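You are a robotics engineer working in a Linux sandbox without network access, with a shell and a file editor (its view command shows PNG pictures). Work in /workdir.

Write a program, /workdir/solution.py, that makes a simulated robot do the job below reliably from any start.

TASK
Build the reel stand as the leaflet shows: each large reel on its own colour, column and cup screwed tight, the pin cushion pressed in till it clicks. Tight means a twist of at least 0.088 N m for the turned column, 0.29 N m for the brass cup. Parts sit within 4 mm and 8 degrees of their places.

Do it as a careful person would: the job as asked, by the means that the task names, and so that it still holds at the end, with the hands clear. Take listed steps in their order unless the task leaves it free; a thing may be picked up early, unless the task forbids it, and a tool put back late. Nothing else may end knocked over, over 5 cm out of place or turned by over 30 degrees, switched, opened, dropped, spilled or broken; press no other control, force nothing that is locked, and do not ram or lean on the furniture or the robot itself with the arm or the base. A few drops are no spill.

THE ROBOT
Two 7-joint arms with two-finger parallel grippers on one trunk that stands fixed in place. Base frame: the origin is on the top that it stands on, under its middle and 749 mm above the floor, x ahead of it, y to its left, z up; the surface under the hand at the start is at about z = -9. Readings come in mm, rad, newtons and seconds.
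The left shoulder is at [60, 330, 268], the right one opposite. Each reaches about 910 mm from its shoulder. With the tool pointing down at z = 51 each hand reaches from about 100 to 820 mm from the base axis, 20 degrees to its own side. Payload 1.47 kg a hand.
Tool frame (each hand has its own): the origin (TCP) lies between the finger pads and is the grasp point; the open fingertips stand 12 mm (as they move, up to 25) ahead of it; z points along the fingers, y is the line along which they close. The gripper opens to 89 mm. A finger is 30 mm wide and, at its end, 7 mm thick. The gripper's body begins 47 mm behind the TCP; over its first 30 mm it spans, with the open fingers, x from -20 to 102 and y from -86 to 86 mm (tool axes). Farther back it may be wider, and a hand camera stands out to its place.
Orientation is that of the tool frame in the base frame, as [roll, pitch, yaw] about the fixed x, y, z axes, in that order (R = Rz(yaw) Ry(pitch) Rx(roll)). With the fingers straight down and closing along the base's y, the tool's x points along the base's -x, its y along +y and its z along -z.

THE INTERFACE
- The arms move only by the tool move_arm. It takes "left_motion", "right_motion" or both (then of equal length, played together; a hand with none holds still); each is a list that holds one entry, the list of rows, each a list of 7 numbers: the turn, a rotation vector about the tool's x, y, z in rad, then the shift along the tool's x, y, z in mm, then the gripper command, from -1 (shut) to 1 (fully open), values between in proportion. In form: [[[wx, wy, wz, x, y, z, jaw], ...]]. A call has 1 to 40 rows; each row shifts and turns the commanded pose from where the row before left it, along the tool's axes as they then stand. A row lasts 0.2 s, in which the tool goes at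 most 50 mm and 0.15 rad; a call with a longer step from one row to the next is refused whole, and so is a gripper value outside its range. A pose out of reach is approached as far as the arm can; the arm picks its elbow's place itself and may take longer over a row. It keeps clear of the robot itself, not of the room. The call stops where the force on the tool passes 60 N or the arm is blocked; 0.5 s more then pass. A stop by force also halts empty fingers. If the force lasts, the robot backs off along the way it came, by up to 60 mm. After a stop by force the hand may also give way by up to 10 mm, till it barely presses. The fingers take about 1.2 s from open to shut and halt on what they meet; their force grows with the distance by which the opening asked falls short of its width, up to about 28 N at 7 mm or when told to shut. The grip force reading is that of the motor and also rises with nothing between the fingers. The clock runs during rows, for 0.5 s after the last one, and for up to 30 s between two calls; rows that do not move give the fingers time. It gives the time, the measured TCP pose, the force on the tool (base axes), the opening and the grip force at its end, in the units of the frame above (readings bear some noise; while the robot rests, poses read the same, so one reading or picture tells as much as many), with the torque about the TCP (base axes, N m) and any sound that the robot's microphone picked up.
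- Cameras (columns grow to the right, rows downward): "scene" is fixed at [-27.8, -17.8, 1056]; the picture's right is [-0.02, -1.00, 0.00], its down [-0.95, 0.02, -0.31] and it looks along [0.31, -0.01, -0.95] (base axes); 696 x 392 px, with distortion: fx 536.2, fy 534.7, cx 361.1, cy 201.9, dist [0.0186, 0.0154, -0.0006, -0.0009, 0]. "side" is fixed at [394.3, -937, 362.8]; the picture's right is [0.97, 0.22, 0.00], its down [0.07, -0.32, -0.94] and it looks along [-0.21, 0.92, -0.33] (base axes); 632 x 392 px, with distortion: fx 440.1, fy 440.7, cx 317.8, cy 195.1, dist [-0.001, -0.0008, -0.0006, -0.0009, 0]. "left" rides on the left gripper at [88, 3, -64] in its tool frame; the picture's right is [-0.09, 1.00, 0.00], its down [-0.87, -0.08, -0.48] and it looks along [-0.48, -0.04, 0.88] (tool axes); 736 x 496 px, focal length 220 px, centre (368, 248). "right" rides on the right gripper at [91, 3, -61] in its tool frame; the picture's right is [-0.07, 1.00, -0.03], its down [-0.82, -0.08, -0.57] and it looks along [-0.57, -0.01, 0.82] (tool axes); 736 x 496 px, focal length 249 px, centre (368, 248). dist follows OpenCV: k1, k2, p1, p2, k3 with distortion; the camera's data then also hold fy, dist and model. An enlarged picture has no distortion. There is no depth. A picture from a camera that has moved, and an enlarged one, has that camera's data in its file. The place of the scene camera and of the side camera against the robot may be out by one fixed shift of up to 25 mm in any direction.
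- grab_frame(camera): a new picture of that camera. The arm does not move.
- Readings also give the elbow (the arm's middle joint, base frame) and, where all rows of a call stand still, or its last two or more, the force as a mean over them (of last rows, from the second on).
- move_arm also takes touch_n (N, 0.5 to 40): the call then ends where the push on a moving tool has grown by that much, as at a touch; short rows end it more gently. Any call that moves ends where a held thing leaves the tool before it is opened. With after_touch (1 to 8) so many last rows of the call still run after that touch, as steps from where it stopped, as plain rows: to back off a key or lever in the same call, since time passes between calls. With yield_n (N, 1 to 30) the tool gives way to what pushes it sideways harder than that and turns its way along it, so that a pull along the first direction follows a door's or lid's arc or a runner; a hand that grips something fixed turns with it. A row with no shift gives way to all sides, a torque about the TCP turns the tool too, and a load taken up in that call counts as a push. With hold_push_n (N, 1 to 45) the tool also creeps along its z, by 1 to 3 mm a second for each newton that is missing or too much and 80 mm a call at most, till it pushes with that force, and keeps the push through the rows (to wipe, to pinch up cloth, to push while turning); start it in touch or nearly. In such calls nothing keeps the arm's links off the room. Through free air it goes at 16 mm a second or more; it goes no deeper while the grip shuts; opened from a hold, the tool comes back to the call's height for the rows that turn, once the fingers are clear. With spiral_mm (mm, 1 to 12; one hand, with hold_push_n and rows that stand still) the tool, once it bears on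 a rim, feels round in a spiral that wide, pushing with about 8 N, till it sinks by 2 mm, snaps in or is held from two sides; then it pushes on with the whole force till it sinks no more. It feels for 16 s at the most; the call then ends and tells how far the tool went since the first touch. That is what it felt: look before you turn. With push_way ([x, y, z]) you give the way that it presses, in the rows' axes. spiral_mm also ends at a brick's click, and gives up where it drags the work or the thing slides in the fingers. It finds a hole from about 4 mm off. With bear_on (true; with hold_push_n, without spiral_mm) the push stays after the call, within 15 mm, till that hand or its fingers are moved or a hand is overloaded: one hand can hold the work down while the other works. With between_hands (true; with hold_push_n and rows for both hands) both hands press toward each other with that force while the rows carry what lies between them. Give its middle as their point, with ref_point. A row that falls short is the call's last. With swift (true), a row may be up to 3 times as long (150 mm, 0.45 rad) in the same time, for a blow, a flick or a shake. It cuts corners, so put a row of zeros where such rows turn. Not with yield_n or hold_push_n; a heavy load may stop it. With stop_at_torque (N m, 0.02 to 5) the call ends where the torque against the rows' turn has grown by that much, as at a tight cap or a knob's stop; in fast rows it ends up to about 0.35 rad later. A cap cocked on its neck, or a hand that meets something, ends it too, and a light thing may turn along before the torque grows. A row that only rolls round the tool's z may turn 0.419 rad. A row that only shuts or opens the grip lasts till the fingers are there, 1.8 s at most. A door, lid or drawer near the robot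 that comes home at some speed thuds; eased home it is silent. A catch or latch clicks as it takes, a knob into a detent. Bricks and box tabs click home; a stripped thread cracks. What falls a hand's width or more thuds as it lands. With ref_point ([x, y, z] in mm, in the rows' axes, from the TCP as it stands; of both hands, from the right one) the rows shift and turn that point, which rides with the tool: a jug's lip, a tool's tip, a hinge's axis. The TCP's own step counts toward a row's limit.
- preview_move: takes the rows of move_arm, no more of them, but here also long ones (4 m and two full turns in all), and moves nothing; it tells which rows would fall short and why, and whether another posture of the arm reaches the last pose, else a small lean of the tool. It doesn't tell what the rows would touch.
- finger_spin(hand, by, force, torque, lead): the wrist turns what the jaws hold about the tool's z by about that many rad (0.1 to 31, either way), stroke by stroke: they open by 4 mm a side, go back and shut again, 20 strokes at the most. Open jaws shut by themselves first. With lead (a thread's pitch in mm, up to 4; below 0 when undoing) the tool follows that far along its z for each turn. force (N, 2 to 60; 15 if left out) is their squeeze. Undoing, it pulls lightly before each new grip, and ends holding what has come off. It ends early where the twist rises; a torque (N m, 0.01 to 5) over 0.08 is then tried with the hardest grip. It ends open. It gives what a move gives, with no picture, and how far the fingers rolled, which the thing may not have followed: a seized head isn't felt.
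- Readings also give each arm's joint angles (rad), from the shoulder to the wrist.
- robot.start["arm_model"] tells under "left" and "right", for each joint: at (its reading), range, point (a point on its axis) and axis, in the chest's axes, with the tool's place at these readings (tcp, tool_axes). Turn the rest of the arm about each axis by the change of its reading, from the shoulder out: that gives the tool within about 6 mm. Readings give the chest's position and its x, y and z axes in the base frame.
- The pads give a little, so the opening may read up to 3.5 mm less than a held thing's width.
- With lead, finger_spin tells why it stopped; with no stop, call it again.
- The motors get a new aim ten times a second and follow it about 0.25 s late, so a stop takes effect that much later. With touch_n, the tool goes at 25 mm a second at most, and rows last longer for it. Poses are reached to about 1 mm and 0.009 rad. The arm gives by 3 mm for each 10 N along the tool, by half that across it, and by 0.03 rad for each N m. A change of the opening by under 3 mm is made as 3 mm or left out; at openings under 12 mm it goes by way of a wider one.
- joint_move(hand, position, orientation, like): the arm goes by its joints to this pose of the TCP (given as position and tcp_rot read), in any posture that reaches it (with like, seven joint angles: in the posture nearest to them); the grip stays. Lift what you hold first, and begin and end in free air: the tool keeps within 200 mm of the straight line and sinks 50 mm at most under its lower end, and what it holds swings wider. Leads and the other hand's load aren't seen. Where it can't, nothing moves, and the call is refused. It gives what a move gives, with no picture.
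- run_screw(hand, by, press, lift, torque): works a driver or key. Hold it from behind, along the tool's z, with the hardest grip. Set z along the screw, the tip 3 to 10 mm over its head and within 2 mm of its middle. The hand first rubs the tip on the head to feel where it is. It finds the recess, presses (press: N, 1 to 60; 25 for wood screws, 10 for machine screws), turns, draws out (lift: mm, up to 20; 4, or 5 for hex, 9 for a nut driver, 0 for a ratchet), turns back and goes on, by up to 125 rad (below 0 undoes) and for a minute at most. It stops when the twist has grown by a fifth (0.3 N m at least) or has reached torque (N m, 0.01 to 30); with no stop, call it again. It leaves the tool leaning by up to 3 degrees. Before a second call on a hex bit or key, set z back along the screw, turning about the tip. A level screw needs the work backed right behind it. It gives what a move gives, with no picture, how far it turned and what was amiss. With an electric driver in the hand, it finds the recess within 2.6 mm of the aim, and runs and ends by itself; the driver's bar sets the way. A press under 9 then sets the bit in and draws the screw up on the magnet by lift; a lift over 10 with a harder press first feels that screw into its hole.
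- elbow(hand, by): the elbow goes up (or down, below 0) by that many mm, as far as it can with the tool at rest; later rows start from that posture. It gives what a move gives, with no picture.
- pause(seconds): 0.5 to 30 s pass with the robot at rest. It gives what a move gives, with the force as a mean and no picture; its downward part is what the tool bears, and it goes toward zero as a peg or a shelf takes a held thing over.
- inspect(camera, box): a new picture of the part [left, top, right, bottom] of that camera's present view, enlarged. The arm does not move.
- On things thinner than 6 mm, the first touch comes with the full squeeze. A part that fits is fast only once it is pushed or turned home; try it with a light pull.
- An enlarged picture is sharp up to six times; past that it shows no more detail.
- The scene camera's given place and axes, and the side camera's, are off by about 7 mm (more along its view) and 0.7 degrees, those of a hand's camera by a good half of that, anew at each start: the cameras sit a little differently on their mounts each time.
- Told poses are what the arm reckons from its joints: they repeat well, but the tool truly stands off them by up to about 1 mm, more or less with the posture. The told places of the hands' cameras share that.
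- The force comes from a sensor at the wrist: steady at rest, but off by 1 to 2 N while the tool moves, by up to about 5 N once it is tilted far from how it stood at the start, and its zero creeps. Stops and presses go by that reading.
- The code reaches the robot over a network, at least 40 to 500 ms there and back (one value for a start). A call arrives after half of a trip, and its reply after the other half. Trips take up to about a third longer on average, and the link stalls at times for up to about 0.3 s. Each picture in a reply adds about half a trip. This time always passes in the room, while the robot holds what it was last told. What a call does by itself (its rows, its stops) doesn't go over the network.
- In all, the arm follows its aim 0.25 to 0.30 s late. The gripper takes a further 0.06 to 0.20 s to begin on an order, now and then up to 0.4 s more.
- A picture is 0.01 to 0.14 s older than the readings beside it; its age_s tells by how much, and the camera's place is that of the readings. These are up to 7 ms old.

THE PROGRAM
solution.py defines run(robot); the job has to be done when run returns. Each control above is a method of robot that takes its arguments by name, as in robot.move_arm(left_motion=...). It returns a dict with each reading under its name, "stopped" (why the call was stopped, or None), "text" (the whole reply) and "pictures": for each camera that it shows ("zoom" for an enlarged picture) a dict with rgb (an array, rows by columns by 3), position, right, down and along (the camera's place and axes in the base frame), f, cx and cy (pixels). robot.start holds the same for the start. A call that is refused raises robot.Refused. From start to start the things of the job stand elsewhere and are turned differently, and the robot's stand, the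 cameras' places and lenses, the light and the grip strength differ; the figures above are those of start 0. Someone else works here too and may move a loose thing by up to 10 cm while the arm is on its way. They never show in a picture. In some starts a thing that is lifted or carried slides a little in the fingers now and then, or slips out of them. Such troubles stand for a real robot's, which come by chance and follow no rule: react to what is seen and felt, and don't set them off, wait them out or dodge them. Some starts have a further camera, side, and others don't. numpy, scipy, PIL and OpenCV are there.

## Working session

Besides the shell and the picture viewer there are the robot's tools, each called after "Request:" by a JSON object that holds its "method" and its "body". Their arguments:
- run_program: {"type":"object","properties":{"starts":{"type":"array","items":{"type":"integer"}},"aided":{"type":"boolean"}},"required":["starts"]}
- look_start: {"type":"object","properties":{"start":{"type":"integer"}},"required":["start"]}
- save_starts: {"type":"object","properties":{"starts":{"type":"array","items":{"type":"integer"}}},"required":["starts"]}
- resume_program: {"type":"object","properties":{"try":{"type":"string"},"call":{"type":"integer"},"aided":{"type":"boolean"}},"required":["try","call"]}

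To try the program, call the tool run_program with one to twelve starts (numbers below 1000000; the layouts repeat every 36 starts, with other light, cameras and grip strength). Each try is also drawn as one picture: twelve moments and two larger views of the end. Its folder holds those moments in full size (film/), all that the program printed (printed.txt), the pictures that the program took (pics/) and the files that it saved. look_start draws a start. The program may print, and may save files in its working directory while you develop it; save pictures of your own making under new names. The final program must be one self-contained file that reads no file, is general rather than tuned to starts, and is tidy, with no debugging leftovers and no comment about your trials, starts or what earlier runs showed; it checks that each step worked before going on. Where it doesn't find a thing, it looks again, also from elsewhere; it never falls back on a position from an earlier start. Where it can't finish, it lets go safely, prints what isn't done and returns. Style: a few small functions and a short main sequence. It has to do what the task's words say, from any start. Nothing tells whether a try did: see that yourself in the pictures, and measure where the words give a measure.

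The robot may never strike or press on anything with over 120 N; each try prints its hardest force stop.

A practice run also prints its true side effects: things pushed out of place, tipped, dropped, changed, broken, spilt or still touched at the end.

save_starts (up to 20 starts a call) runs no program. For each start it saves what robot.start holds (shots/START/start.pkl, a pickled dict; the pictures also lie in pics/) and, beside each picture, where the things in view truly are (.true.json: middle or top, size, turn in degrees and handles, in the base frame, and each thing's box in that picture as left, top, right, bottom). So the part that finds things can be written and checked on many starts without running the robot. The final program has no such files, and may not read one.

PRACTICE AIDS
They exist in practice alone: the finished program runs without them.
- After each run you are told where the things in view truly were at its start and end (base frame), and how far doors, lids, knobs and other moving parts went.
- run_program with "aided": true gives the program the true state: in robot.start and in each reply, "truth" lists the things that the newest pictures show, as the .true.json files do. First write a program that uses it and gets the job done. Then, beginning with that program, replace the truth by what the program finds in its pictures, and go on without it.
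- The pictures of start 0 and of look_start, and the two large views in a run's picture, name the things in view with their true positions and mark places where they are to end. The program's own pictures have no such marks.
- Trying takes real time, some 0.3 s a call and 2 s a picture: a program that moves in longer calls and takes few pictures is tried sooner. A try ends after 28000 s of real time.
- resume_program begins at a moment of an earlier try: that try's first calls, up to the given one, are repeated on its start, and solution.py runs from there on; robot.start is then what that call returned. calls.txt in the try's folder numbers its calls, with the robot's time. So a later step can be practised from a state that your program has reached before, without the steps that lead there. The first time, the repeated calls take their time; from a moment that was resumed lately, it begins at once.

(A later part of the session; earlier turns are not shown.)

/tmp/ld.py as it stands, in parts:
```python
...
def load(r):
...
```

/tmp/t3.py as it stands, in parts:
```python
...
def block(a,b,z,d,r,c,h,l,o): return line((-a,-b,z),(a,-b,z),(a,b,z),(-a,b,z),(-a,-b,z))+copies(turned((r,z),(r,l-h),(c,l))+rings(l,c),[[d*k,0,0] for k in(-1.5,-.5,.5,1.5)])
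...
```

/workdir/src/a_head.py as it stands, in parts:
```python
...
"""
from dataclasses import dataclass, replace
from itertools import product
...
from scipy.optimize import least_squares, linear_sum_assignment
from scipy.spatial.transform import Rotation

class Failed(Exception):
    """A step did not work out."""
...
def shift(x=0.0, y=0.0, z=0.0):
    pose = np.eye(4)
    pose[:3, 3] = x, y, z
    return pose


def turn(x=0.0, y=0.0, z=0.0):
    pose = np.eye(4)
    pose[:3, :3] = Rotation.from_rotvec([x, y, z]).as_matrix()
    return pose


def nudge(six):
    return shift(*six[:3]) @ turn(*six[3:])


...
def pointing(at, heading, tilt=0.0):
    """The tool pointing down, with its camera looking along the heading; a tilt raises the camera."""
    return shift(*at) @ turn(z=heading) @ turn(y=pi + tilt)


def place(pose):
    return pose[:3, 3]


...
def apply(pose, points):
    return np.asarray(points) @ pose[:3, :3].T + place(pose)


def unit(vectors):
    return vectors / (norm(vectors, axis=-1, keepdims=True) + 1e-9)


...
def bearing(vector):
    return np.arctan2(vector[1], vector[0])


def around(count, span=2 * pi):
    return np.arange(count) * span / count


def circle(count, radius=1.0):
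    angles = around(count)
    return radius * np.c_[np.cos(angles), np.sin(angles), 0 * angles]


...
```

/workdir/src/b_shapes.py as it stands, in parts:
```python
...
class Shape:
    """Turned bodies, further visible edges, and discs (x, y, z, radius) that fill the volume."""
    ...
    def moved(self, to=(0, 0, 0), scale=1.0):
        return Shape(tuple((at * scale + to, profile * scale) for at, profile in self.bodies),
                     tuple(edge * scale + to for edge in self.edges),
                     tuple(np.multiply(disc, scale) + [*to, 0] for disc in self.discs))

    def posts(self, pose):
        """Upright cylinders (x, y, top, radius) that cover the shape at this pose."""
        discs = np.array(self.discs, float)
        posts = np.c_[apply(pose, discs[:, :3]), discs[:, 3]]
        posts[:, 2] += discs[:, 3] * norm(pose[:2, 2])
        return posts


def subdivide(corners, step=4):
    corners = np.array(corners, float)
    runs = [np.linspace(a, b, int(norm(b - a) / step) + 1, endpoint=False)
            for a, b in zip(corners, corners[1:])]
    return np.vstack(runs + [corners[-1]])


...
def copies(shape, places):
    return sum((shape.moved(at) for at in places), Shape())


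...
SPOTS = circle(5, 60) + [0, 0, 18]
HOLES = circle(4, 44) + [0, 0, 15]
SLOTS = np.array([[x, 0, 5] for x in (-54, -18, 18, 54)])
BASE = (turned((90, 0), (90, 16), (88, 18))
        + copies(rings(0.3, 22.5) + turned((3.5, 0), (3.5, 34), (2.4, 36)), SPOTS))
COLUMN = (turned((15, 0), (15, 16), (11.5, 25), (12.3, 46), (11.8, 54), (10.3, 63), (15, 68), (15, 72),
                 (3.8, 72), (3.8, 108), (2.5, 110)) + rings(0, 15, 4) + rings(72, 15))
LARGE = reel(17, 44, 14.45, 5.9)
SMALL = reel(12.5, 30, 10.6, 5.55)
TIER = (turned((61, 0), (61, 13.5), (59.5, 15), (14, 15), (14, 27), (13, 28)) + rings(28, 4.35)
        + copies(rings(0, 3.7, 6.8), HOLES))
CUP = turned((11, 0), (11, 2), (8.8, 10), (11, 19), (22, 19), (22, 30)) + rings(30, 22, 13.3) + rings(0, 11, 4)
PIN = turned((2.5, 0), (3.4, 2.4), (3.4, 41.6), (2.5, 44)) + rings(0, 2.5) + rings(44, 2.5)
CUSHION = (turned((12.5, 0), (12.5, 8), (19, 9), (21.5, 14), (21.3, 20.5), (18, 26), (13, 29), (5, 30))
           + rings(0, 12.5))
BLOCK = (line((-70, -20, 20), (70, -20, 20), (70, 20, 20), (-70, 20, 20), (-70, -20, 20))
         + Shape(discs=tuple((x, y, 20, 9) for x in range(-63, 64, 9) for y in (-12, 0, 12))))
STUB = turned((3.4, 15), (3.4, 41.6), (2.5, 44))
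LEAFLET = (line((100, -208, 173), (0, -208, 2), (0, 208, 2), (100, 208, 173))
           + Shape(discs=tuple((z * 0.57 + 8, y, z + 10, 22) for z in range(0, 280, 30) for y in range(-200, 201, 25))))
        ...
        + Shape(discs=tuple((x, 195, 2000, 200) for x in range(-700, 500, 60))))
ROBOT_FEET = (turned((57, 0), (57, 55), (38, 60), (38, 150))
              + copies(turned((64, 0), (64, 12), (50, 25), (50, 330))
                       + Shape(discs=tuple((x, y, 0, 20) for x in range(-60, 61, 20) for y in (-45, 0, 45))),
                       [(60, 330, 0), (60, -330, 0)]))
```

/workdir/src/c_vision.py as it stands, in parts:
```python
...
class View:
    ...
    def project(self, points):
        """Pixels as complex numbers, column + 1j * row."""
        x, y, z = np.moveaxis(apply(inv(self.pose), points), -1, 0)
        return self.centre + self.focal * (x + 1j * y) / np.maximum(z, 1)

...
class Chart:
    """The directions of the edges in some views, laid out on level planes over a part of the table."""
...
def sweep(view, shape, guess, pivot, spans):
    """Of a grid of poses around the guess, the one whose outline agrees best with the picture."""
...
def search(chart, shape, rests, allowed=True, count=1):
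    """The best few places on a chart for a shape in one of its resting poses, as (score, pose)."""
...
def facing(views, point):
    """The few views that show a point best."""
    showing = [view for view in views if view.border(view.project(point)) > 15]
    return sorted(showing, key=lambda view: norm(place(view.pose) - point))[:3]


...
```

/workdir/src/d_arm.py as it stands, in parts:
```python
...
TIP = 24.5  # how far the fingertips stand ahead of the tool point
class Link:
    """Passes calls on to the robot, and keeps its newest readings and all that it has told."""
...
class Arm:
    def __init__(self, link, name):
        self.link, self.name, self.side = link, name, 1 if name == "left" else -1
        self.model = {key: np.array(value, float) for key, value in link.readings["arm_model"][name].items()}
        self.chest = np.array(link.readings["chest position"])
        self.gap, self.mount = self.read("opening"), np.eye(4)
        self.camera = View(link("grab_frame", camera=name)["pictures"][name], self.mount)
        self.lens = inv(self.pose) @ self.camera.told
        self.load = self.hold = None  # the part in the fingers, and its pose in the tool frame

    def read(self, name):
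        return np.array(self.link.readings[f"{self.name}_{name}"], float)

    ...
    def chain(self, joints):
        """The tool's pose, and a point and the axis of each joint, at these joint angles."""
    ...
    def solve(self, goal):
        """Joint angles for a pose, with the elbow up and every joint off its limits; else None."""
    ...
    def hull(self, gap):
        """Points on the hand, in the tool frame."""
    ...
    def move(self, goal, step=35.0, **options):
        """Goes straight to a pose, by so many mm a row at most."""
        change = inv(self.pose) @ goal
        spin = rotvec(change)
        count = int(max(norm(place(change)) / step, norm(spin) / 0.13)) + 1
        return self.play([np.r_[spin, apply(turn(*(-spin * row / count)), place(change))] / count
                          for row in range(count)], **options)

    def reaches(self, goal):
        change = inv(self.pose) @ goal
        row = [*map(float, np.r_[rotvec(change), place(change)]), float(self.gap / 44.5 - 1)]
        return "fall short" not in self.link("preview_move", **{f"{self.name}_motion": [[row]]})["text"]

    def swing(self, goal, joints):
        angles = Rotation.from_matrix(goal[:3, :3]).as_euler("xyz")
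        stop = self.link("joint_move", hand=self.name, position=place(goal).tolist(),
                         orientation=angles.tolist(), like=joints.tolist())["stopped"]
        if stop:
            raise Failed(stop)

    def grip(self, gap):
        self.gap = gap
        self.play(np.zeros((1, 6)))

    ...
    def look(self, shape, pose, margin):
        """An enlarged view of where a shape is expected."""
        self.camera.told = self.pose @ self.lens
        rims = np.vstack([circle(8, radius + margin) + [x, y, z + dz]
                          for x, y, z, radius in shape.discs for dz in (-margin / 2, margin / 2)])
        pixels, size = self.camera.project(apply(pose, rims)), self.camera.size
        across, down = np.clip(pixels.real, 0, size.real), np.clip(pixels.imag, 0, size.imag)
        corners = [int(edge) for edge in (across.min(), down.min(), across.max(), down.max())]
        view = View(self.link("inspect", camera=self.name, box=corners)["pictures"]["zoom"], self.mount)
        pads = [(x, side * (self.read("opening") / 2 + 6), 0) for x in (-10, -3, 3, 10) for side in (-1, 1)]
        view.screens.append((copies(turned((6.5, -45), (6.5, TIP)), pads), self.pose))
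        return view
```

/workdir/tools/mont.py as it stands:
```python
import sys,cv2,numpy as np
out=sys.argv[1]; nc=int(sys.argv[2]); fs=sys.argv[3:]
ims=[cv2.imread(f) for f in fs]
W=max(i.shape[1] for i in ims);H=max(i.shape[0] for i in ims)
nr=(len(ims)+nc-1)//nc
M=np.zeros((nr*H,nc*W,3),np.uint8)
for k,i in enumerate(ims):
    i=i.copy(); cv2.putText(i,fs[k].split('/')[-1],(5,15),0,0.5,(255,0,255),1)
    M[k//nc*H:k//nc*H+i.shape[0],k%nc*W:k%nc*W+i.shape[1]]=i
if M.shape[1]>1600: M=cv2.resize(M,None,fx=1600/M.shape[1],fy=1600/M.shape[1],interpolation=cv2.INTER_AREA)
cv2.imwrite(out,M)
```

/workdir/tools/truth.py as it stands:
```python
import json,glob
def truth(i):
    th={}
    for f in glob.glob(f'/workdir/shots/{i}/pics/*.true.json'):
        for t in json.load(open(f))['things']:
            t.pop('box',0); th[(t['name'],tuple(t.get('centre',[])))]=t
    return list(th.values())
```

```bash
cd /workdir && tools/pr 011 300 | head -60; tools/pr 012 300 | head -40
```

```text
== runs/011_start39
grip t 531.9 p [308.2, 7.3, 144.9] F [0.1, 0.1, 0.5] T [0.03, 0.03, -0.01] o 44.0 27.4 [[4.014, -2.094]]
push t 534.8 p [308.3, 7.1, 144.9] F [-5.3, 6.6, 16.2] T [0.16, 0.17, -0.01] o 44.0 27.7 [[4.014, -2.094]]
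turn t 536.8 p [308.4, 7.0, 144.9] F [-5.6, 6.5, 15.7] T [0.15, 0.14, 0.08] o 44.0 27.3 [[3.84, -2.094]]
turn t 538.8 p [308.4, 6.9, 144.9] F [-5.4, 6.6, 15.5] T [0.12, 0.18, 0.08] o 44.0 27.7 [[3.84, -2.269]]
turn t 540.9 p [308.4, 6.8, 144.9] F [-4.7, 5.3, 13.6] T [0.16, 0.14, 0.07] o 44.0 27.8 [[3.84, -2.269]]
turn t 542.9 p [309.1, 6.7, 144.6] F [-3.6, 6.4, 16.3] T [0.14, 0.13, 0.31] o 43.5 27.0 [[3.665, -2.269]]
turn t 544.9 p [309.4, 6.4, 143.4] F [-3.1, 5.9, 14.7] T [0.11, 0.03, 0.26] o 43.5 26.5 [[3.665, -2.443]]
turn t 546.9 p [309.7, 6.1, 142.7] F [-3.7, 7.2, 16.7] T [0.08, 0.03, 0.12] o 42.9 24.6 [[3.665, -2.443]]
turn t 549.0 p [309.7, 5.9, 142.1] F [-1.5, 4.1, 15.2] T [0.16, 0.12, 0.43] o 42.4 24.1 [[3.491, -2.443]]
   TRUE reel stand base [308.0, 7.0, 18.0] -100.0 0 [-9.0, 45.0] {'size': [181.0, 181.0, 54.0]}
   TRUE upper tier [308.0, 6.0, 95.0] -5.0 0 [81.0, 109.0] {'size': [123.0, 123.0, 28.0]}
   TRUE turned column [308.0, 7.0, 64.0] -46.0 0 [9.0, 119.0] {'size': [30.0, 30.0, 110.0]}
   TRUE reel stand base [308.0, 7.0, 18.0] -100.0 0 [-9.0, 45.0] {'size': [181.0, 181.0, 54.0]}
   TRUE upper tier [308.0, 6.0, 95.0] -4.0 0 [81.0, 109.0] {'size': [123.0, 123.0, 28.0]}
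   TRUE turned column [308.0, 7.0, 64.0] -46.0 0 [9.0, 119.0] {'size': [30.0, 30.0, 110.0]}
pin grip t 563.5 p [278.8, 258.6, 44.8] F [0.0, 0.0, -0.1] T [0.01, 0.01, -0.01] o 6.8 27.8 [[3.84, -3.142]]
pin up t 566.0 p [279.8, 259.4, 230.1] F [0.2, -0.4, -0.4] T [0.07, 0.03, -0.01] o 6.8 27.1 [[4.363, -3.84]]
step t 574.6 p [351.2, 3.4, 142.4] F [0.0, -0.7, -0.3] T [0.0, -0.03, 0.0] o 6.8 27.7 [[3.665, -2.269]]
step t 576.4 p [351.4, 3.1, 138.8] F [0.2, 0.0, 0.0] T [0.02, 0.03, 0.0] o 6.8 28.1 [[3.84, -2.269]]
step t 578.0 p [351.4, 2.6, 135.9] F [0.2, 0.0, -0.2] T [0.02, -0.02, 0.0] o 6.8 27.8 [[3.84, -2.269]]
step t 579.7 p [351.3, 3.0, 134.2] F [2.2, -0.9, 0.4] T [-0.02, -0.14, 0.0] o 6.8 27.7 [[3.84, -2.269]]
step t 581.5 p [351.2, 3.1, 133.1] F [1.4, 1.7, 7.3] T [0.07, -0.05, 0.0] o 6.8 27.4 [[3.84, -2.269]]
push t 583.5 p [351.2, 2.2, 133.1] F [-0.2, 0.8, 10.9] T [0.06, 0.02, 0.0] o 6.8 27.7 [[3.84, -2.269]]
   TRUE reel stand base [308.0, 7.0, 18.0] -100.0 0 [-9.0, 45.0] {'size': [181.0, 181.0, 54.0]}
   TRUE brass pin [352.0, 3.0, 106.0] -18.0 0 [84.0, 128.0] {'size': [7.0, 7.0, 44.0]}
   TRUE brass pin [291.0, 293.0, 18.0] 141.0 0 [-4.0, 40.0] {'size': [7.0, 7.0, 44.0]}
   TRUE brass pin [303.0, 327.0, 18.0] 146.0 0 [-4.0, 40.0] {'size': [7.0, 7.0, 44.0]}
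   TRUE brass pin [316.0, 361.0, 18.0] -136.0 0 [-4.0, 40.0] {'size': [7.0, 7.0, 44.0]}
pin grip t 597.4 p [291.6, 293.0, 45.1] F [-0.2, -0.1, 0.0] T [0.03, -0.01, 0.0] o 6.8 27.6 [[3.665, -3.316]]
pin up t 599.9 p [291.1, 293.6, 230.3] F [-0.2, -0.3, -0.3] T [0.05, -0.02, -0.01] o 6.8 27.9 [[4.363, -3.84]]
step t 609.6 p [311.2, 49.3, 145.4] F [-1.9, 3.1, 6.8] T [0.09, 0.07, -0.01] o 6.8 27.6 [[6.109, -0.698]]
spiral t 613.3 p [311.3, 50.5, 133.4] F [-0.1, 0.2, 0.5] T [0.0, 0.01, -0.01] o 6.8 28.0 [[6.109, -0.698], 'the left tool went since the first touch: [-0.1, 1.1, -11.8]', 'stopped in row 3 (left hand): it sank and bears again, or is held from two sides; the commanded pose is now the measured one']
push t 615.3 p [311.8, 50.4, 133.4] F [-4.3, 4.6, 11.7] T [0.14, 0.13, -0.02] o 6.8 27.7 [[6.109, -0.698]]
   TRUE reel stand base [308.0, 7.0, 18.0] -100.0 0 [-9.0, 45.0] {'size': [181.0, 181.0, 54.0]}
   TRUE brass pin [352.0, 3.0, 106.0] -18.0 0 [84.0, 128.0] {'size': [7.0, 7.0, 44.0]}
   TRUE brass pin [312.0, 50.0, 106.0] -115.0 0 [84.0, 128.0] {'size': [7.0, 7.0, 44.0]}
   TRUE brass pin [303.0, 327.0, 18.0] 146.0 0 [-4.0, 40.0] {'size': [7.0, 7.0, 44.0]}
   TRUE brass pin [315.0, 361.0, 18.0] -137.0 0 [-4.0, 40.0] {'size': [7.0, 7.0, 44.0]}
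pin grip t 630.7 p [303.7, 327.5, 44.9] F [-0.4, 0.1, 0.3] T [-0.01, -0.06, -0.01] o 6.8 28.0 [[3.491, -3.665]]
pin up t 633.1 p [303.6, 327.6, 229.6] F [-0.1, 0.0, -0.1] T [0.02, -0.02, 0.0] o 6.8 28.0 [[4.189, -4.712]]
step t 642.2 p [265.5, 8.9, 145.3] F [-0.7, 1.4, 6.0] T [0.03, -0.02, 0.0] o 6.8 27.9 [[0.873, -5.411]]
spiral t 645.9 p [264.2, 10.7, 133.2] F [-0.2, -0.2, 1.0] T [0.0, 0.03, 0.01] o 6.8 27.1 [[0.873, -5.411], 'the left tool went since the first touch: [-1.5, 1.5, -12.1]', 'stopped in row 3 (left hand): it sank and bears again, or is held from two sides; the commanded pose is now the measured one']
push t 647.9 p [264.0, 9.3, 133.1] F [-1.8, 2.6, 10.5] T [0.16, 0.07, 0.01] o 6.8 27.5 [[0.873, -5.411]]
   TRUE reel stand base [308.0, 7.0, 18.0] -100.0 0 [-9.0, 45.0] {'size': [181.0, 181.0, 54.0]}
   TRUE brass pin [352.0, 4.0, 106.0] -17.0 0 [84.0, 128.0] {'size': [7.0, 7.0, 44.0]}
   TRUE brass pin [311.0, 50.0, 106.0] -114.0 0 [84.0, 128.0] {'size': [7.0, 7.0, 44.0]}
   TRUE brass pin [264.0, 9.0, 106.0] -19.0 0 [84.0, 128.0] {'size': [7.0, 7.0, 44.0]}
   TRUE brass pin [315.0, 362.0, 18.0] -136.0 0 [-4.0, 40.0] {'size': [7.0, 7.0, 44.0]}
pin grip t 662.4 p [316.0, 360.1, 45.5] F [-0.5, -0.1, -0.1] T [0.04, -0.08, 0.0] o 6.8 27.7 [[3.491, -4.014]]
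pin up t 664.8 p [315.9, 360.8, 230.1] F [-0.4, 0.0, 0.0] T [0.03, -0.05, 0.0] o 6.8 28.0 [[4.014, -4.887]]
step t 674.7 p [305.9, -38.5, 144.9] F [-1.1, -0.5, 4.5] T [-0.01, 0.01, 0.0] o 6.8 27.8 [[2.269, -3.665]]
spiral t 677.3 p [305.8, -38.6, 133.6] F [-0.7, -0.5, 1.2] T [0.07, -0.05, 0.01] o 6.8 27.7 [[2.269, -3.665], 'the left tool went since the first touch: [0.2, -0.1, -11.2]', 'stopped in row 3 (left hand): it sank and bears again, or is held from two sides; the commanded pose is now the measured one'
push t 679.3 p [306.6, -39.6, 133.6] F [-2.6, 3.4, 11.6] T [0.16, 0.06, 0.02] o 6.8 28.1 [[2.443, -3.665]]
   TRUE reel stand base [308.0, 7.0, 18.0] -100.0 0 [-9.0, 45.0] {'size': [181.0, 181.0, 54.0]}
   TRUE brass pin [352.0, 5.0, 106.0] -16.0 0 [84.0, 128.0] {'size': [7.0, 7.0, 44.0]}
   TRUE brass pin [310.0, 50.0, 106.0] -113.0 0 [84.0, 128.0] {'size': [7.0, 7.0, 44.0]}
   TRUE brass pin [264.0, 8.0, 106.0] -18.0 0 [84.0, 128.0] {'size': [7.0, 7.0, 44.0]}
   TRUE brass pin [307.0, -38.0, 106.0] 148.0 0 [84.0, 128.0] {'size': [7.0, 7.0, 44.0]}
small grip t 695.8 p [333.5, -154.7, 25.3] F [0.7, 0.6, 0.2] T [-0.07, 0.1, 0.0] o 0.0 20.0 [[3.84, -2.094]]
== runs/012_start39
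hold t 159.1 p [323.1, -90.8, 30.2] F [-4.6, -5.2, 19.8] T [0.09, 0.11, -0.03] o 0.0 16.2 [[6.283, -0.873]]
grip t 162.6 p [307.0, -3.9, 88.2] F [-0.7, -1.3, 0.1] T [0.07, 0.0, -0.02] o 29.7 27.3 [[3.316, -2.618]]
-37.5 0.45 29.7 [-0.7, -1.2, 0.0] 
   TRUE reel stand base [307.0, -3.0, 18.0] -98.0 0 [-9.0, 45.0] {'size': [181.0, 181.0, 54.0]}
   TRUE turned column [307.0, -3.0, 64.0] -45.0 0 [9.0, 119.0] {'size': [30.0, 30.0, 110.0]}
-36.3 -0.09 29.7 [0.0, 0.0, 0.0] 
-34.0 -0.09 29.7 [0.1, 0.0, -0.1] 
-31.5 -0.08 29.7 [-0.2, 0.3, 0.1] 
-29.6 -0.07 29.7 [-0.3, -0.1, 0.0] 
-27.0 -0.06 29.7 [0.0, -0.1, -0.1] 
-24.9 -0.08 29.7 [0.1, 0.0, -0.2] 
   TRUE reel stand base [307.0, -3.0, 18.0] -98.0 0 [-9.0, 45.0] {'size': [181.0, 181.0, 54.0]}
   TRUE turned column [307.0, -3.0, 64.0] -32.0 0 [9.0, 119.0] {'size': [30.0, 30.0, 110.0]}
-16.1 -0.02 29.7 [0.0, -0.3, -0.1] 
-7.3 0.02 29.7 [-0.4, -0.1, 0.0] 
1.3 0.01 29.7 [-0.4, -0.3, 0.0] 
9.9 0.0 29.7 [-0.3, -0.3, -0.1] 
18.2 0.02 29.7 [-0.5, -0.2, 0.1] 
26.8 0.02 29.7 [-0.6, -0.4, 0.3] 
35.7 0.02 29.7 [0.0, -0.5, 0.0] 
43.9 0.01 29.7 [-0.4, -0.3, -0.1] 
   TRUE reel stand base [307.0, -3.0, 18.0] -98.0 0 [-9.0, 45.0] {'size': [181.0, 181.0, 54.0]}
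   TRUE turned column [307.0, -3.0, 64.0] 37.0 0 [9.0, 120.0] {'size': [30.0, 30.0, 110.0]}
38.6 -0.01 29.7 [-0.4, -0.2, 0.1] 
33.0 -0.01 29.7 [-0.2, -0.3, -0.1] 
27.1 -0.01 29.7 [-0.2, -0.3, 0.0] 
21.4 -0.01 29.7 [-0.4, 0.2, 0.0] 
15.6 -0.01 29.7 [-0.2, -0.2, 0.3] 
10.0 -0.02 29.7 [0.0, -0.4, -0.1] 
4.2 -0.01 29.7 [-0.1, -0.1, 0.1] 
-1.6 -0.02 29.7 [-0.4, -0.6, 0.3] 
-7.1 0.0 29.7 [-0.5, -0.6, 0.3] 
-12.7 0.01 29.7 [-0.1, -0.6, 0.2] 
-18.5 0.04 29.7 [-0.3, -0.5, 0.2] 
-24.5 0.05 29.7 [-0.3, -0.4, 0.1] 
-30.0 0.07 29.7 [0.0, -0.6, 0.1] 
-35.5 0.07 29.7 [-0.1, -0.4, -0.1] 
-40.8 0.46 29.7 [-0.2, -1.4, 0.2] 
   TRUE reel stand base [307.0, -3.0, 18.0] -98.0 0 [-9.0, 45.0] {'size': [181.0, 181.0, 54.0]}
```

```bash
cd /workdir && python3 tools/mont.py /tmp/m1.png 2 runs/004_start3/l1.png runs/004_start3/l2.png runs/004_start3/l3.png runs/004_start3/l4.png
```

```text
(no output)
```

View /tmp/m1.png

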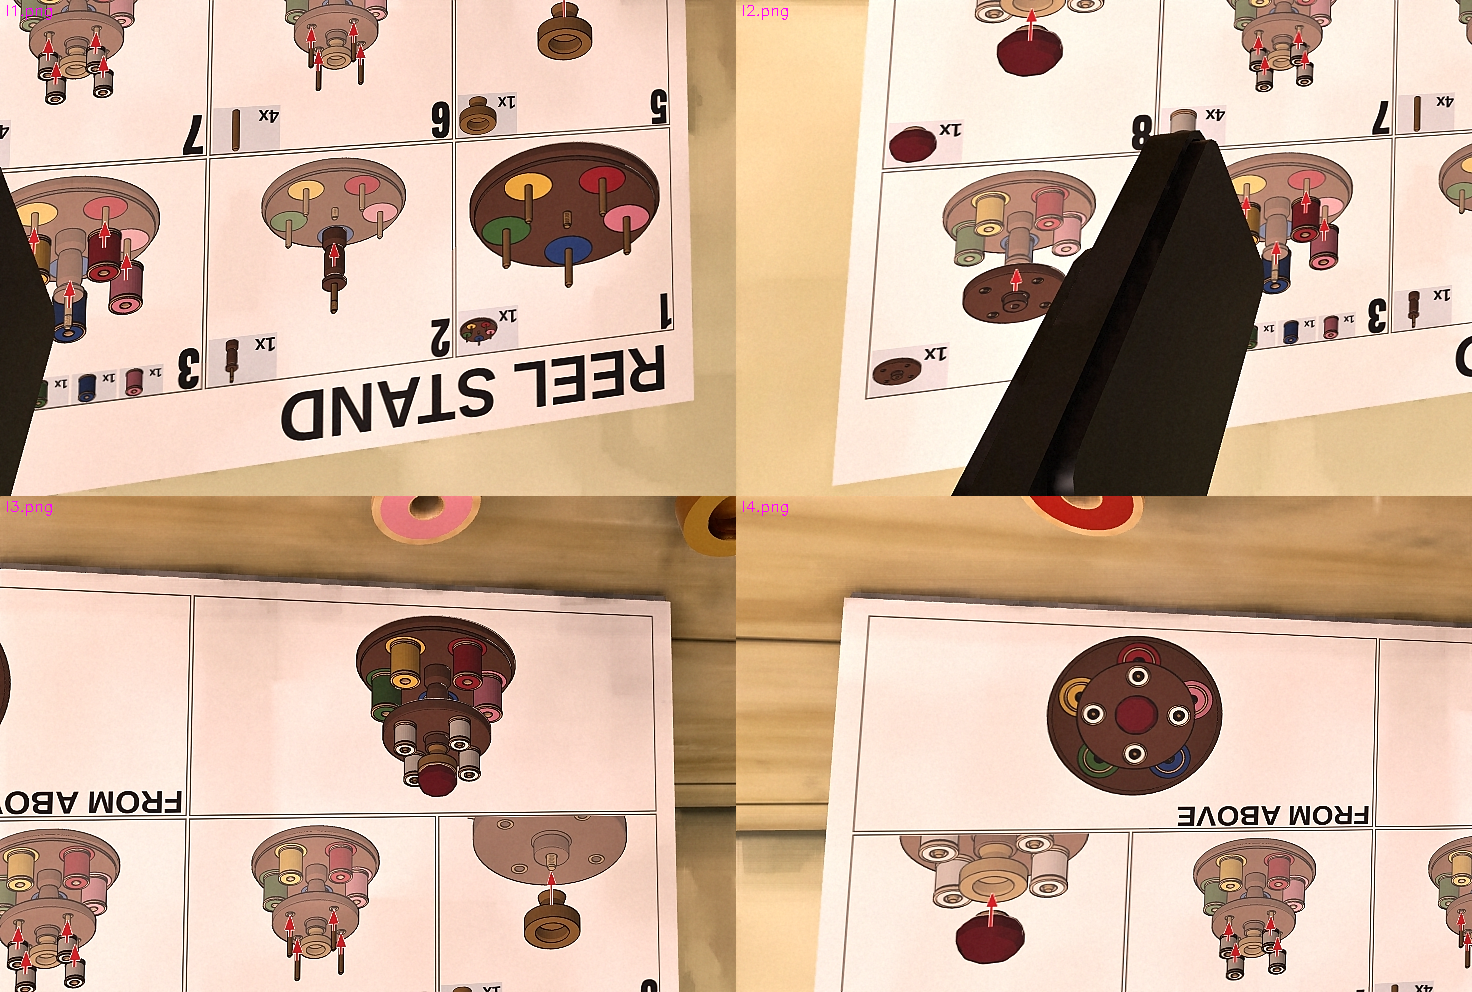

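```bash
cd /workdir && tools/pr 011 220 | grep -A22 "cush grip" | cut -c1-200; python3 - <<'E'
import pickle,sys,numpy as np
sys.path.insert(0,'tools')
from truth import truth
s=pickle.load(open('shots/0/start.pkl','rb')); print(s.keys()); print(s['arm_model']['left'])
for i in range(36):
    T=truth(i); print(i,[(t['name'][:9],t['centre'][:2]) for t in T if t['centre'][1]>440])
D=pickle.load(open('runs/013_start108/data.pkl','rb')); print([(p['rgb'].shape,round(p['f'])) for p in D['survey'][:2]+D['cal'][:6]])
E
head -20 runs/013_start108/calls.txt | cut -c1-200
```

```text
cush grip t 805.6 p [471.6, -378.2, 27.0] F [0.7, 0.6, 0.1] T [-0.06, 0.11, 0.0] o 43.2 27.2 [[4.887, -2.094]]
cush up t 808.3 p [471.5, -378.4, 230.5] F [1.0, 0.4, -0.3] T [-0.04, 0.15, -0.01] o 43.2 26.4 [[4.189, -2.094]]
step t 815.3 p [308.1, 5.4, 177.1] F [1.0, 0.6, 0.2] T [-0.06, 0.15, 0.0] o 43.2 26.8 [[2.793, -3.142]]
step t 816.9 p [307.4, 6.8, 174.9] F [1.1, 0.5, 0.2] T [-0.05, 0.17, 0.0] o 43.2 27.0 [[2.793, -3.142]]
step t 818.6 p [308.2, 5.9, 173.6] F [1.1, 0.7, 0.1] T [-0.04, 0.13, 0.0] o 43.2 26.9 [[2.793, -3.142]]
step t 820.2 p [308.5, 6.5, 170.4] F [0.9, 1.3, 0.1] T [0.0, 0.1, 0.0] o 43.2 26.8 [[2.793, -3.142]]
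step t 821.8 p [308.2, 6.6, 169.9] F [2.1, 2.7, 0.7] T [0.0, 0.07, 0.0] o 43.2 26.7 [[2.793, -3.142]]
step t 823.5 p [308.6, 6.5, 169.0] F [2.6, 3.8, 3.7] T [0.06, 0.12, 0.0] o 43.2 27.0 [[2.793, -3.142]]
step t 825.3 p [308.8, 6.6, 168.9] F [0.5, 1.2, 10.3] T [0.01, 0.16, 0.0] o 43.2 26.3 [[2.793, -3.142]]
step t 827.3 p [308.6, 6.7, 167.9] F [0.5, 0.5, 18.3] T [-0.09, 0.15, -0.02] o 43.2 27.0 [[2.793, -3.142], 'heard: snap']
step t 829.5 p [308.8, 7.2, 167.9] F [-2.6, -5.4, 31.5] T [0.02, 0.23, -0.01] o 43.2 27.1 [[2.793, -3.142]]
touch t 838.7 p [307.8, 5.7, 187.1] F [0.2, 0.0, 1.2] T [-0.06, 0.11, 0.0] o 10.0 0.0 [[2.793, -3.142], "stopped in row 9 (right hand): touch"]
push t 841.1 p [307.8, 6.0, 186.8] F [-2.6, -3.5, 10.1] T [-0.14, 0.19, 0.0] o 10.0 0.1 [[2.793, -3.142]]
push t 843.5 p [307.9, 6.2, 186.6] F [-6.6, -6.6, 19.7] T [-0.2, 0.32, -0.01] o 10.0 0.3 [[2.793, -3.142]]
push t 846.0 p [308.0, 6.7, 186.7] F [-9.2, -10.7, 30.7] T [-0.31, 0.34, -0.02] o 10.8 1.3 [[2.793, -3.142]]
push t 848.4 p [308.1, 7.0, 186.6] F [-12.4, -14.7, 40.6] T [-0.42, 0.37, -0.02] o 11.1 2.8 [[2.793, -3.142]]
   TRUE upper tier [309.0, 7.0, 95.0] -3.0 0 [81.0, 109.0] {'size': [123.0, 123.0, 28.0]}
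dict_keys(['stopped', 'text', 'time', 'left_position', 'left_tcp_rot', 'left_force', 'left_ft_torque', 'left_opening', 'left_finger_force', 'left_joint angles', 'left_elbow', 'right_position', 'right_tcp_rot', 'right_force', 'right_ft_torque', 'right_opening', 'right_finger_force', 'right_joint angles', 'right_elbow', 'chest position', 'chest axes', 'pictures', 'arm_model'])
{'at': [0.43843, 0.05498, 0.17872, 1.92423, -0.011, 1.16309, -2.51973], 'range': [[-3.05433, 3.05433], [-2.02458, 2.05949], [-3.05433, 3.05433], [-0.05236, 3.15905], [-3.05433, 3.05433], [-1.65806, 3.10669], [-3.05433, 3.05433]], 'point': [[60.0, 330.0, 0.0], [60.0, 330.0, 0.0], [74.6, 323.2, 292.6], [117.3, 292.8, 289.8], [398.5, 92.6, 225.2], [398.5, 92.6, 225.2], [460.3, 48.4, 128.2]], 'axis': [[0.0, 0.0, -1.0], [0.4245, 0.9054, 0.0], [-0.0497, 0.0233, -0.9985], [0.5784, 0.8157, -0.0098], [-0.7467, 0.5343, 0.3962], [0.582, 0.8132, 0.0004], [-0.0004, -0.0002, 1.0]], 'slides': [False, False, False, False, False, False, False], 'tcp': [460.4, 48.5, -21.6], 'tool_axes': [[-1.0, -0.0006, -0.0004], [-0.0006, 1.0, 0.0002], [0.0004, 0.0002, -1.0]]}
0 []
1 []
2 [('large gre', [215.0, 575.0])]
3 []
4 [('large yel', [151.0, 518.0]), ('brass pin', [241.0, 451.0])]
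5 []
6 []
7 []
8 []
9 []
10 [('large gre', [392.0, 483.0])]
11 []
12 []
13 [('turned co', [486.0, 454.0])]
14 []
15 []
16 []
17 []
18 []
19 []
20 []
21 []
22 []
23 []
24 []
25 []
26 []
27 []
28 []
29 []
30 []
31 []
32 []
33 []
34 []
35 []
[((496, 736, 3), 482), ((496, 736, 3), 482), ((496, 736, 3), 837), ((496, 736, 3), 589), ((496, 736, 3), 598), ((496, 736, 3), 526), ((496, 736, 3), 526), ((496, 736, 3), 526)]
1 1.0 s move_arm
2 2.4 s move_arm
3 6.3 s joint_move
4 9.7 s joint_move
5 10.6 s move_arm
6 10.7 s inspect
7 12.0 s move_arm
8 12.1 s inspect
9 14.8 s move_arm
10 14.9 s inspect
11 16.1 s move_arm
12 16.2 s inspect
13 18.9 s move_arm
14 19.7 s move_arm
15 19.8 s inspect
16 21.1 s move_arm
17 21.2 s inspect
18 23.2 s move_arm
19 23.3 s inspect
20 24.5 s move_arm
```

```bash
cd /workdir && python3 tools/mont.py /tmp/m1.png 2 shots/{2,4,10,13}/pics/000_scene.png
```

```text
(no output)
```

View /tmp/m1.png

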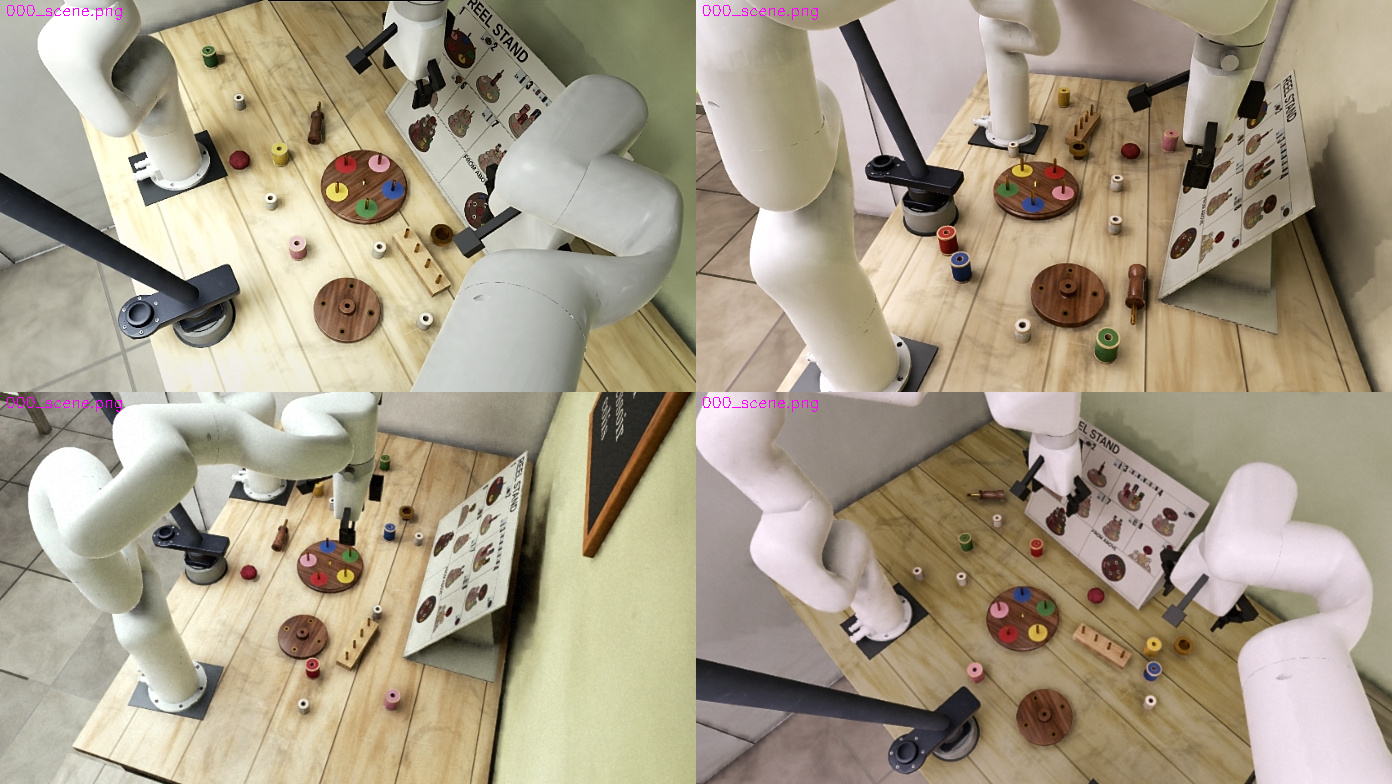

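```bash
cd /workdir && python3 - <<'E'
import re
p='src/a_head.py'; s=open(p).read()
s=s.replace("from dataclasses import dataclass, replace","from dataclasses import dataclass").replace("from scipy.spatial.transform","from scipy.spatial.distance import cdist\nfrom scipy.spatial.transform")
open(p,'w').write(s)
p='src/b_shapes.py'; s=open(p).read()
s=s.replace('''        return posts

''','''        return posts

    def rims(self, margin=0):
        return np.vstack([circle(12, radius + margin) + [x, y, z] for x, y, z, radius in self.discs])

''',1)
s=s[:s.index("WALL =")]+s[s.index("ROBOT_FEET"):]
open(p,'w').write(s)
p='src/d_arm.py'; s=open(p).read()
s=s.replace('''        rims = np.vstack([circle(8, radius + margin) + [x, y, z + dz]
                          for x, y, z, radius in shape.discs for dz in (-margin / 2, margin / 2)])
        pixels, size = self.camera.project(apply(pose, rims)), self.camera.size
''','''        pixels, size = self.camera.project(apply(pose, shape.rims(margin))), self.camera.size
''')
s=s.replace('''        self.load = self.hold = None''','''        self.home = pointing((270, self.side * 350, 500), pi)
        self.load = self.hold = None''')
s=s[:s.index("    def reaches")]+s[s.index("    def swing"):]
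s=s.replace("def swing(self, goal, joints):\n","def swing(self, joints):\n        goal = self.chain(joints)[0]\n")
open(p,'w').write(s)
E
cat > src/e_bench.py <<'E'


# ---------------------------------------------------------------- the bench

@dataclass(eq=False)
class Thing:
    name: str
    shape: Shape
    host: str = None  # what it goes on
    seat: tuple = (0, 0, 0)  # where its foot belongs on the stand
    waist: float = 0  # the height on it down to which the fingers go
    depth: float = 0  # how far it sinks onto its host
    proud: float = 0  # how much of that is left for screwing or pressing
    tilts: tuple = (0,)  # the ways it can come to rest
    pose: np.ndarray = None
    marks: Shape = None  # what to look for, while it stands in something

    @property
    def height(self):
        return self.shape.rims()[:, 2].max()

    @property
    def middle(self):
        return apply(self.pose, [0, 0, self.height / 2])


def parts_list(scale):
    """The parts in the leaflet's order."""
    rows = [("column", COLUMN, "base", [(0, 0, 18)], (57, 13, 4), (0, pi / 2)),
            ("large reel", LARGE, "base", SPOTS, (20, 36, 0), (0, pi / 2)),
            ("tier", TIER, "base", [(0, 0, 90)], (17.5, 38, 0), (0,)),
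            ("cup", CUP, "tier", [(0, 0, 118)], (15, 10, 4), (0, 1.05, pi / 2, pi)),
            ("pin", PIN, "tier", HOLES + [0, 0, 78], (22, 12, 0), (pi / 2,)),
            ("small reel", SMALL, "tier", HOLES + [0, 0, 90], (14, 32, 0), (0, pi / 2)),
            ("cushion", CUSHION, "cup", [(0, 0, 140)], (11, 8, 1.5), (0, 0.95, pi / 2, pi))]
    return [Thing(name, shape.moved(scale=scale), host, np.multiply(seat, scale), *np.multiply(sizes, scale), tilts)
            for name, shape, host, seats, sizes, tilts in rows for seat in seats]


class Bench:
    """The arms, and what is known of the things in front of them."""

    def __init__(self, robot):
        self.link = Link(robot)
        self.arms = [Arm(self.link, name) for name in ("left", "right")]
        self.base, self.block = Thing("base", BASE), Thing("block", BLOCK)
        self.leaflet, self.feet = Thing("leaflet", LEAFLET), Thing("robot", ROBOT_FEET, pose=np.eye(4))
        self.scale, self.built, self.loose = 1.0, [self.base], parts_list(1.0)
        self.surveys, self.misses = 0, []

    @property
    def table(self):
        return self.base.pose[2, 3]

    def things(self, skip=()):
        return [thing for thing in (self.feet, self.leaflet, self.block, *self.built, *self.loose)
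                if thing.pose is not None and thing not in skip]

    def other(self, arm):
        return self.arms[arm is self.arms[0]]

    def host(self, part):
        return next(thing for thing in self.built if thing.name == part.host)

    def seat(self, part):
        return self.base.pose @ shift(*part.seat)

    def set_stand(self, thing, pose):
        """Puts the stand where one of its parts was seen."""
        for each in self.built:
            each.pose = pose @ shift(*np.subtract(each.seat, thing.seat))

    def clearance(self, points, skip=()):
        """Each point's distance from the nearest thing, up to 80 mm."""
        room = np.full(len(points), 80.0)
        posts = np.vstack([thing.shape.posts(thing.pose) for thing in self.things(skip)])
        outside = posts[:, :3] - np.clip(posts[:, :3], points.min(0), points.max(0) + [0, 0, np.inf])
        for x, y, top, radius in posts[norm(outside, axis=1) < posts[:, 3] + 80]:
            aside = np.hypot(points[:, 0] - x, points[:, 1] - y) - radius
            room = np.minimum(room, np.maximum(aside, points[:, 2] - top))
        return room


# ---------------------------------------------------------------- getting about

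def stations(arm, start, end):
    """Joint angles on a way that changes the posture only over the table, not out to the side."""
    outward = arm.side * arm.model["axis"][0, 2]
    inner = [np.r_[outward * min(outward * joints[0], 0.12), joints[1:]] for joints in (start, end)]
    return [start, *np.linspace(*inner, int(abs(inner[1][0] - inner[0][0])) + 2), end]


def headroom(bench, arm, start, end):
    """How near the hand and its load come to anything between two poses, up to 20 mm."""
    ends = [arm.solve(start), arm.solve(end)]
    if any(joints is None for joints in ends):
        return -np.inf
    hand = arm.hull(arm.read("opening"))
    if arm.load:
        hand = np.vstack([hand, apply(arm.hold, arm.load.shape.rims())])
    return min(20, *(bench.clearance(apply(arm.chain(joints)[0], hand), [arm.load]).min()
                     for joints in subdivide(stations(arm, *ends), 0.15)))


def glide(bench, arm, goal):
    """Takes the hand to a pose by the lowest way that is clear."""
    best = (0, None, None)
    for floor in (0, 160, 200, 240, 300, 400):
        ends = [shift(z=max(0, floor - pose[2, 3])) @ pose for pose in (arm.pose, goal)]
        best = max(best, (headroom(bench, arm, *ends), *ends), key=lambda way: way[0])
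        if best[0] >= 20:
            break
    room, start, end = best
    if room <= 0:
        raise Failed("the hand has no clear way")
    if start[2, 3] > arm.pose[2, 3] + 1:
        arm.move(start)
    for joints in stations(arm, arm.read("joint angles"), arm.solve(end)):
        if abs(joints - arm.read("joint angles")).max() > 0.05:
            arm.swing(joints)
    arm.move(goal)


def park(bench, arm):
    if norm(place(arm.pose) - place(arm.home)) > 10:
        glide(bench, arm, arm.home)


def travel(bench, arm, goal):
    park(bench, bench.other(arm))
    glide(bench, arm, goal)


def effort(bench, arm, tool, gap, part=None):
    """How awkward a pose is for an arm: infinite where it is out of reach or would hit something."""
    hand = apply(tool, arm.hull(gap))
    if hand[:, 2].min() < bench.table + 0.3 or tool[2, 2] > -0.5:
        return np.inf
    room, joints = bench.clearance(hand, [part]).min(), arm.solve(tool)
    if room < 1 or joints is None or arm.solve(HOVER @ tool) is None:
        return np.inf
    limbs, other = arm.limbs(joints), bench.other(arm)
    apart = cdist(limbs, other.limbs(other.solve(other.home))).min() - 130
    if apart < 1 or bench.clearance(limbs[-6:-1], [part]).min() < 45:
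        return np.inf
    extent = np.maximum(abs(hand).max(0), abs(limbs).max(0) + 55)[:2]
    beyond = extent - np.maximum(abs(place(tool)[:2]) + 50, (640, 450))  # there may be a wall
    return 12 / room + 60 / apart + 0.1 * joints[6] ** 2 + 0.1 * beyond.clip(0).sum()


def easiest(options, what):
    """Of (effort, choice) pairs, the choice of least effort."""
    cost, choice = min(options, key=lambda option: option[0])
    if cost == np.inf:
        raise Failed(f"no hand can get at {what}")
    return choice
E
cat > src/f_find.py <<'E'


# ---------------------------------------------------------------- finding things

def overlook(bench):
    """Pictures of the whole table, from other places each time."""
    views, (ahead, aside, _) = [], circle(5, 30)[bench.surveys % 5] * (bench.surveys > 0)
    bench.surveys += 1
    for arm in bench.arms:
        arm.grip(89)
        for x, y, tilt, aim in ((330, 360, 0, 160), (400, 360, 0.35, 460), (400, 110, 0.35, 460), (310, 110, 0, 160)):
            travel(bench, arm, pointing((x - abs(ahead), arm.side * (y - abs(aside)), 400), pi, tilt))
            views.append(arm.look(BASE, shift(aim, arm.side * y * 1.2), 90))
    return views


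def find_stand(bench, views, scales):
    """Finds the stand as far as it is built; its x axis is to point at the red spot."""
    chart = Chart(views, (60, -500), (640, 500), 3)
    known = bench.base.pose is not None
    level = shift(z=bench.table) @ turn(z=bearing(bench.base.pose[:, 0])) if known else shift(z=-5)
    shape = sum((thing.shape.moved(thing.seat) for thing in bench.built), Shape())
    rests = [level @ turn(z=yaw - pi / 5) for yaw in around(24, 2 * pi / 5)]
    (score, pose), scale = max(((search(chart, shape.moved(scale=scale), rests)[0], scale) for scale in scales),
                               key=lambda found: found[0][0])
    if score < 0.25:
        raise Failed("the base is not to be seen")
    if not any(thing.name == "tier" for thing in bench.built):
        hues = [hue(views, apply(pose, (circle(12, 12) + spot) * scale * bench.scale)) for spot in SPOTS]
        pose = pose @ turn(z=around(5)[np.argmax(np.array(hues)[:, 0])])
    bench.set_stand(bench.base, pose)
    return scale


def find_leaflet(bench, views):
    rests = [shift(z=bench.table) @ turn(z=yaw) for yaw in np.arange(-0.24, 0.25, 0.02)]
    bench.leaflet.pose = search(Chart(views, (380, -620), (800, 620), 3), LEAFLET, rests)[0][1]


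def circle_base(bench, arm):
    """Views of the base from several sides, each with the base's pose as seen from the camera."""
    sightings, shape = [], BASE.moved(scale=bench.scale)
    for spin, distance, tilt in ((0, 280, 0), (-2.2, 140, 0), (-1.3, 170, 0.4), (0, 170, -0.3), (1.3, 170, 0.4),
                                 (2.2, 140, 0)):
        pose = bench.base.pose
        tool = pointing(place(pose), arm.outward(place(pose)) + pi + spin, tilt) @ shift(z=-distance - 5)
        if effort(bench, arm, tool, 89) < np.inf:
            travel(bench, arm, tool)
            view = arm.look(shape, pose, 15)
            pose = sweep(view, shape, pose, pose, (15, 15, 0, 0, 0, 0.06))
            pose, quality = fit(view, shape, pose, pose, (9, 9, 9, 0.03, 0.03, 0.1), 8)
            if quality < 0.7:
                raise Failed("the base is not where it was seen")
            sightings.append((view, inv(view.pose) @ pose))
            bench.base.pose = shift(*place(pose)[:2], bench.table) @ turn(z=bearing(pose[:, 0]))
    return sightings


def calibrate(bench, arm):
    """Finds how the camera sits on the hand, along with the base's place and size."""
    def misses(x):
        ring = apply(base(x), SPOTS * x[10])
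        rays = [unit(apply(inv(view.told @ nudge(x[:6])), ring)) - unit(apply(seen, SPOTS * bench.scale))
                for view, seen in sightings]
        return np.r_[400 * np.ravel(rays), x[:3] / 4, x[3:6] / 0.007]

    def base(x):
        return bench.base.pose @ nudge([*x[6:9], 0, 0, x[9]])

    sightings = circle_base(bench, arm)
    best = least_squares(misses, np.r_[np.zeros(10), bench.scale])
    if len(sightings) < 3 or abs(best.fun[:-6]).max() > 2:
        raise Failed("the views of the base do not agree")
    arm.mount[:], bench.base.pose, bench.scale = nudge(best.x[:6]), base(best.x), best.x[10]


def resting(part, tilt):
    """Poses of a part that rests on a level at this tilt, with its middle over the origin."""
    pose = turn(y=tilt) @ shift(z=-part.height / 2)
    points = apply(pose, part.shape.rims())
    yaws = around(int(1.6 * abs(points[:, 0]).max())) if 0 < tilt < pi else [0]
    if part.name == "tier":
        yaws = around(30, pi / 2)
    return [shift(z=-points[:, 2].min()) @ turn(z=yaw) @ pose for yaw in yaws]


def likeliest(bench, views, shape, guesses):
    """The guesses fitted to the pictures, those that fit best first."""
    rated = []
    for guess in guesses:
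        middle = apply(guess, shape.rims()).mean(0)
        fits = [fit(view, shape, guess, shift(*middle), (2, 2, 0, 0, 0, 0.05)) for view in facing(views, middle)]
        doubt = 0.2 * sum(norm(middle[:2] - miss[:2]) < 12 for miss in bench.misses)
        if fits:
            rated.append((np.mean([quality for _, quality in fits]) - doubt, max(fits, key=lambda one: one[1])[0]))
    return sorted(rated, key=lambda one: -one[0])


def vacant(bench, chart, skip=()):
    cells = np.insert(chart.cells, 2, bench.table, axis=2)
    return (bench.clearance(cells.reshape(-1, 3), skip) > 2).reshape(cells.shape[:2])


def find_block(bench, views, chart):
    pins = copies(STUB, SLOTS) if bench.block.marks is None else bench.block.marks
    shape = (BLOCK + pins).moved(scale=bench.scale)
    rests = [shift(z=bench.table) @ turn(z=yaw) for yaw in around(75, pi)]
    guesses = [pose for _, pose in search(chart, shape, rests, vacant(bench, chart), 4)]
    bench.block.pose = likeliest(bench, views, shape, guesses)[0][1]
E
cat >> src/d_arm.py <<'E'
E
sed -i 's/^TIP = 24.5 .*/&\nHOVER = shift(z=70)/' src/d_arm.py
cat > /tmp/e11.py <<'E'

import pickle,time
def run(robot):
    bench=Bench(robot); t0=time.process_time()
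    for arm in bench.arms:
        at=place(arm.pose); arm.move(shift(min(0,420-at[0]),0,max(0,400-at[2]))@arm.pose)
    for arm in sorted(bench.arms,key=lambda a:-abs(a.pose[1,3])): park(bench,arm)
    T={}
    def keep():
        for c in ('scene','left','right'):
            for t in robot.grab_frame(camera=c).get('truth',[]): T.setdefault((t['name'],tuple(t['centre'])),t)
    for k in range(3):
      try:
        bench.base.pose=None; bench.scale=1.
        views=overlook(bench); t1=time.process_time()
        bench.scale=find_stand(bench,views,np.arange(.9,1.11,.04)); find_leaflet(bench,views); t2=time.process_time()
        o=[f'{bench.scale:.3f} {place(bench.base.pose).round(1)}']
        for arm in bench.arms:
            calibrate(bench,arm); o.append(f'{bench.scale:.3f} {place(bench.base.pose).round(1)}')
        break
      except Failed as e: print('failed',e)
    for arm in bench.arms: park(bench,arm)
    keep()
    b=[t for t in T.values() if 'base' in t['name']][0]
    print(o,round(np.degrees(bearing(bench.base.pose[:,0]))),'true',b['size'][0]/180,b['centre'],b['foot_top_z'][0],b['yaw']-90,'cpu',round(t1-t0),round(t2-t1),round(time.process_time()-t2))
    pickle.dump(dict(views=[dict(v.__dict__,screens=[],image=np.float16(v.image)) for v in views],base=bench.base.pose,scale=bench.scale,leaflet=bench.leaflet.pose,truth=list(T.values()),start={k:v for k,v in bench.link.readings.items()}),open('data.pkl','wb'))
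E
cat src/[a-y]_*.py /tmp/e11.py > solution.py; python3 -c "import solution"; df -h /workdir | tail -1
```

```text
/dev/vda        252G  2.6G   79G   4% /
```

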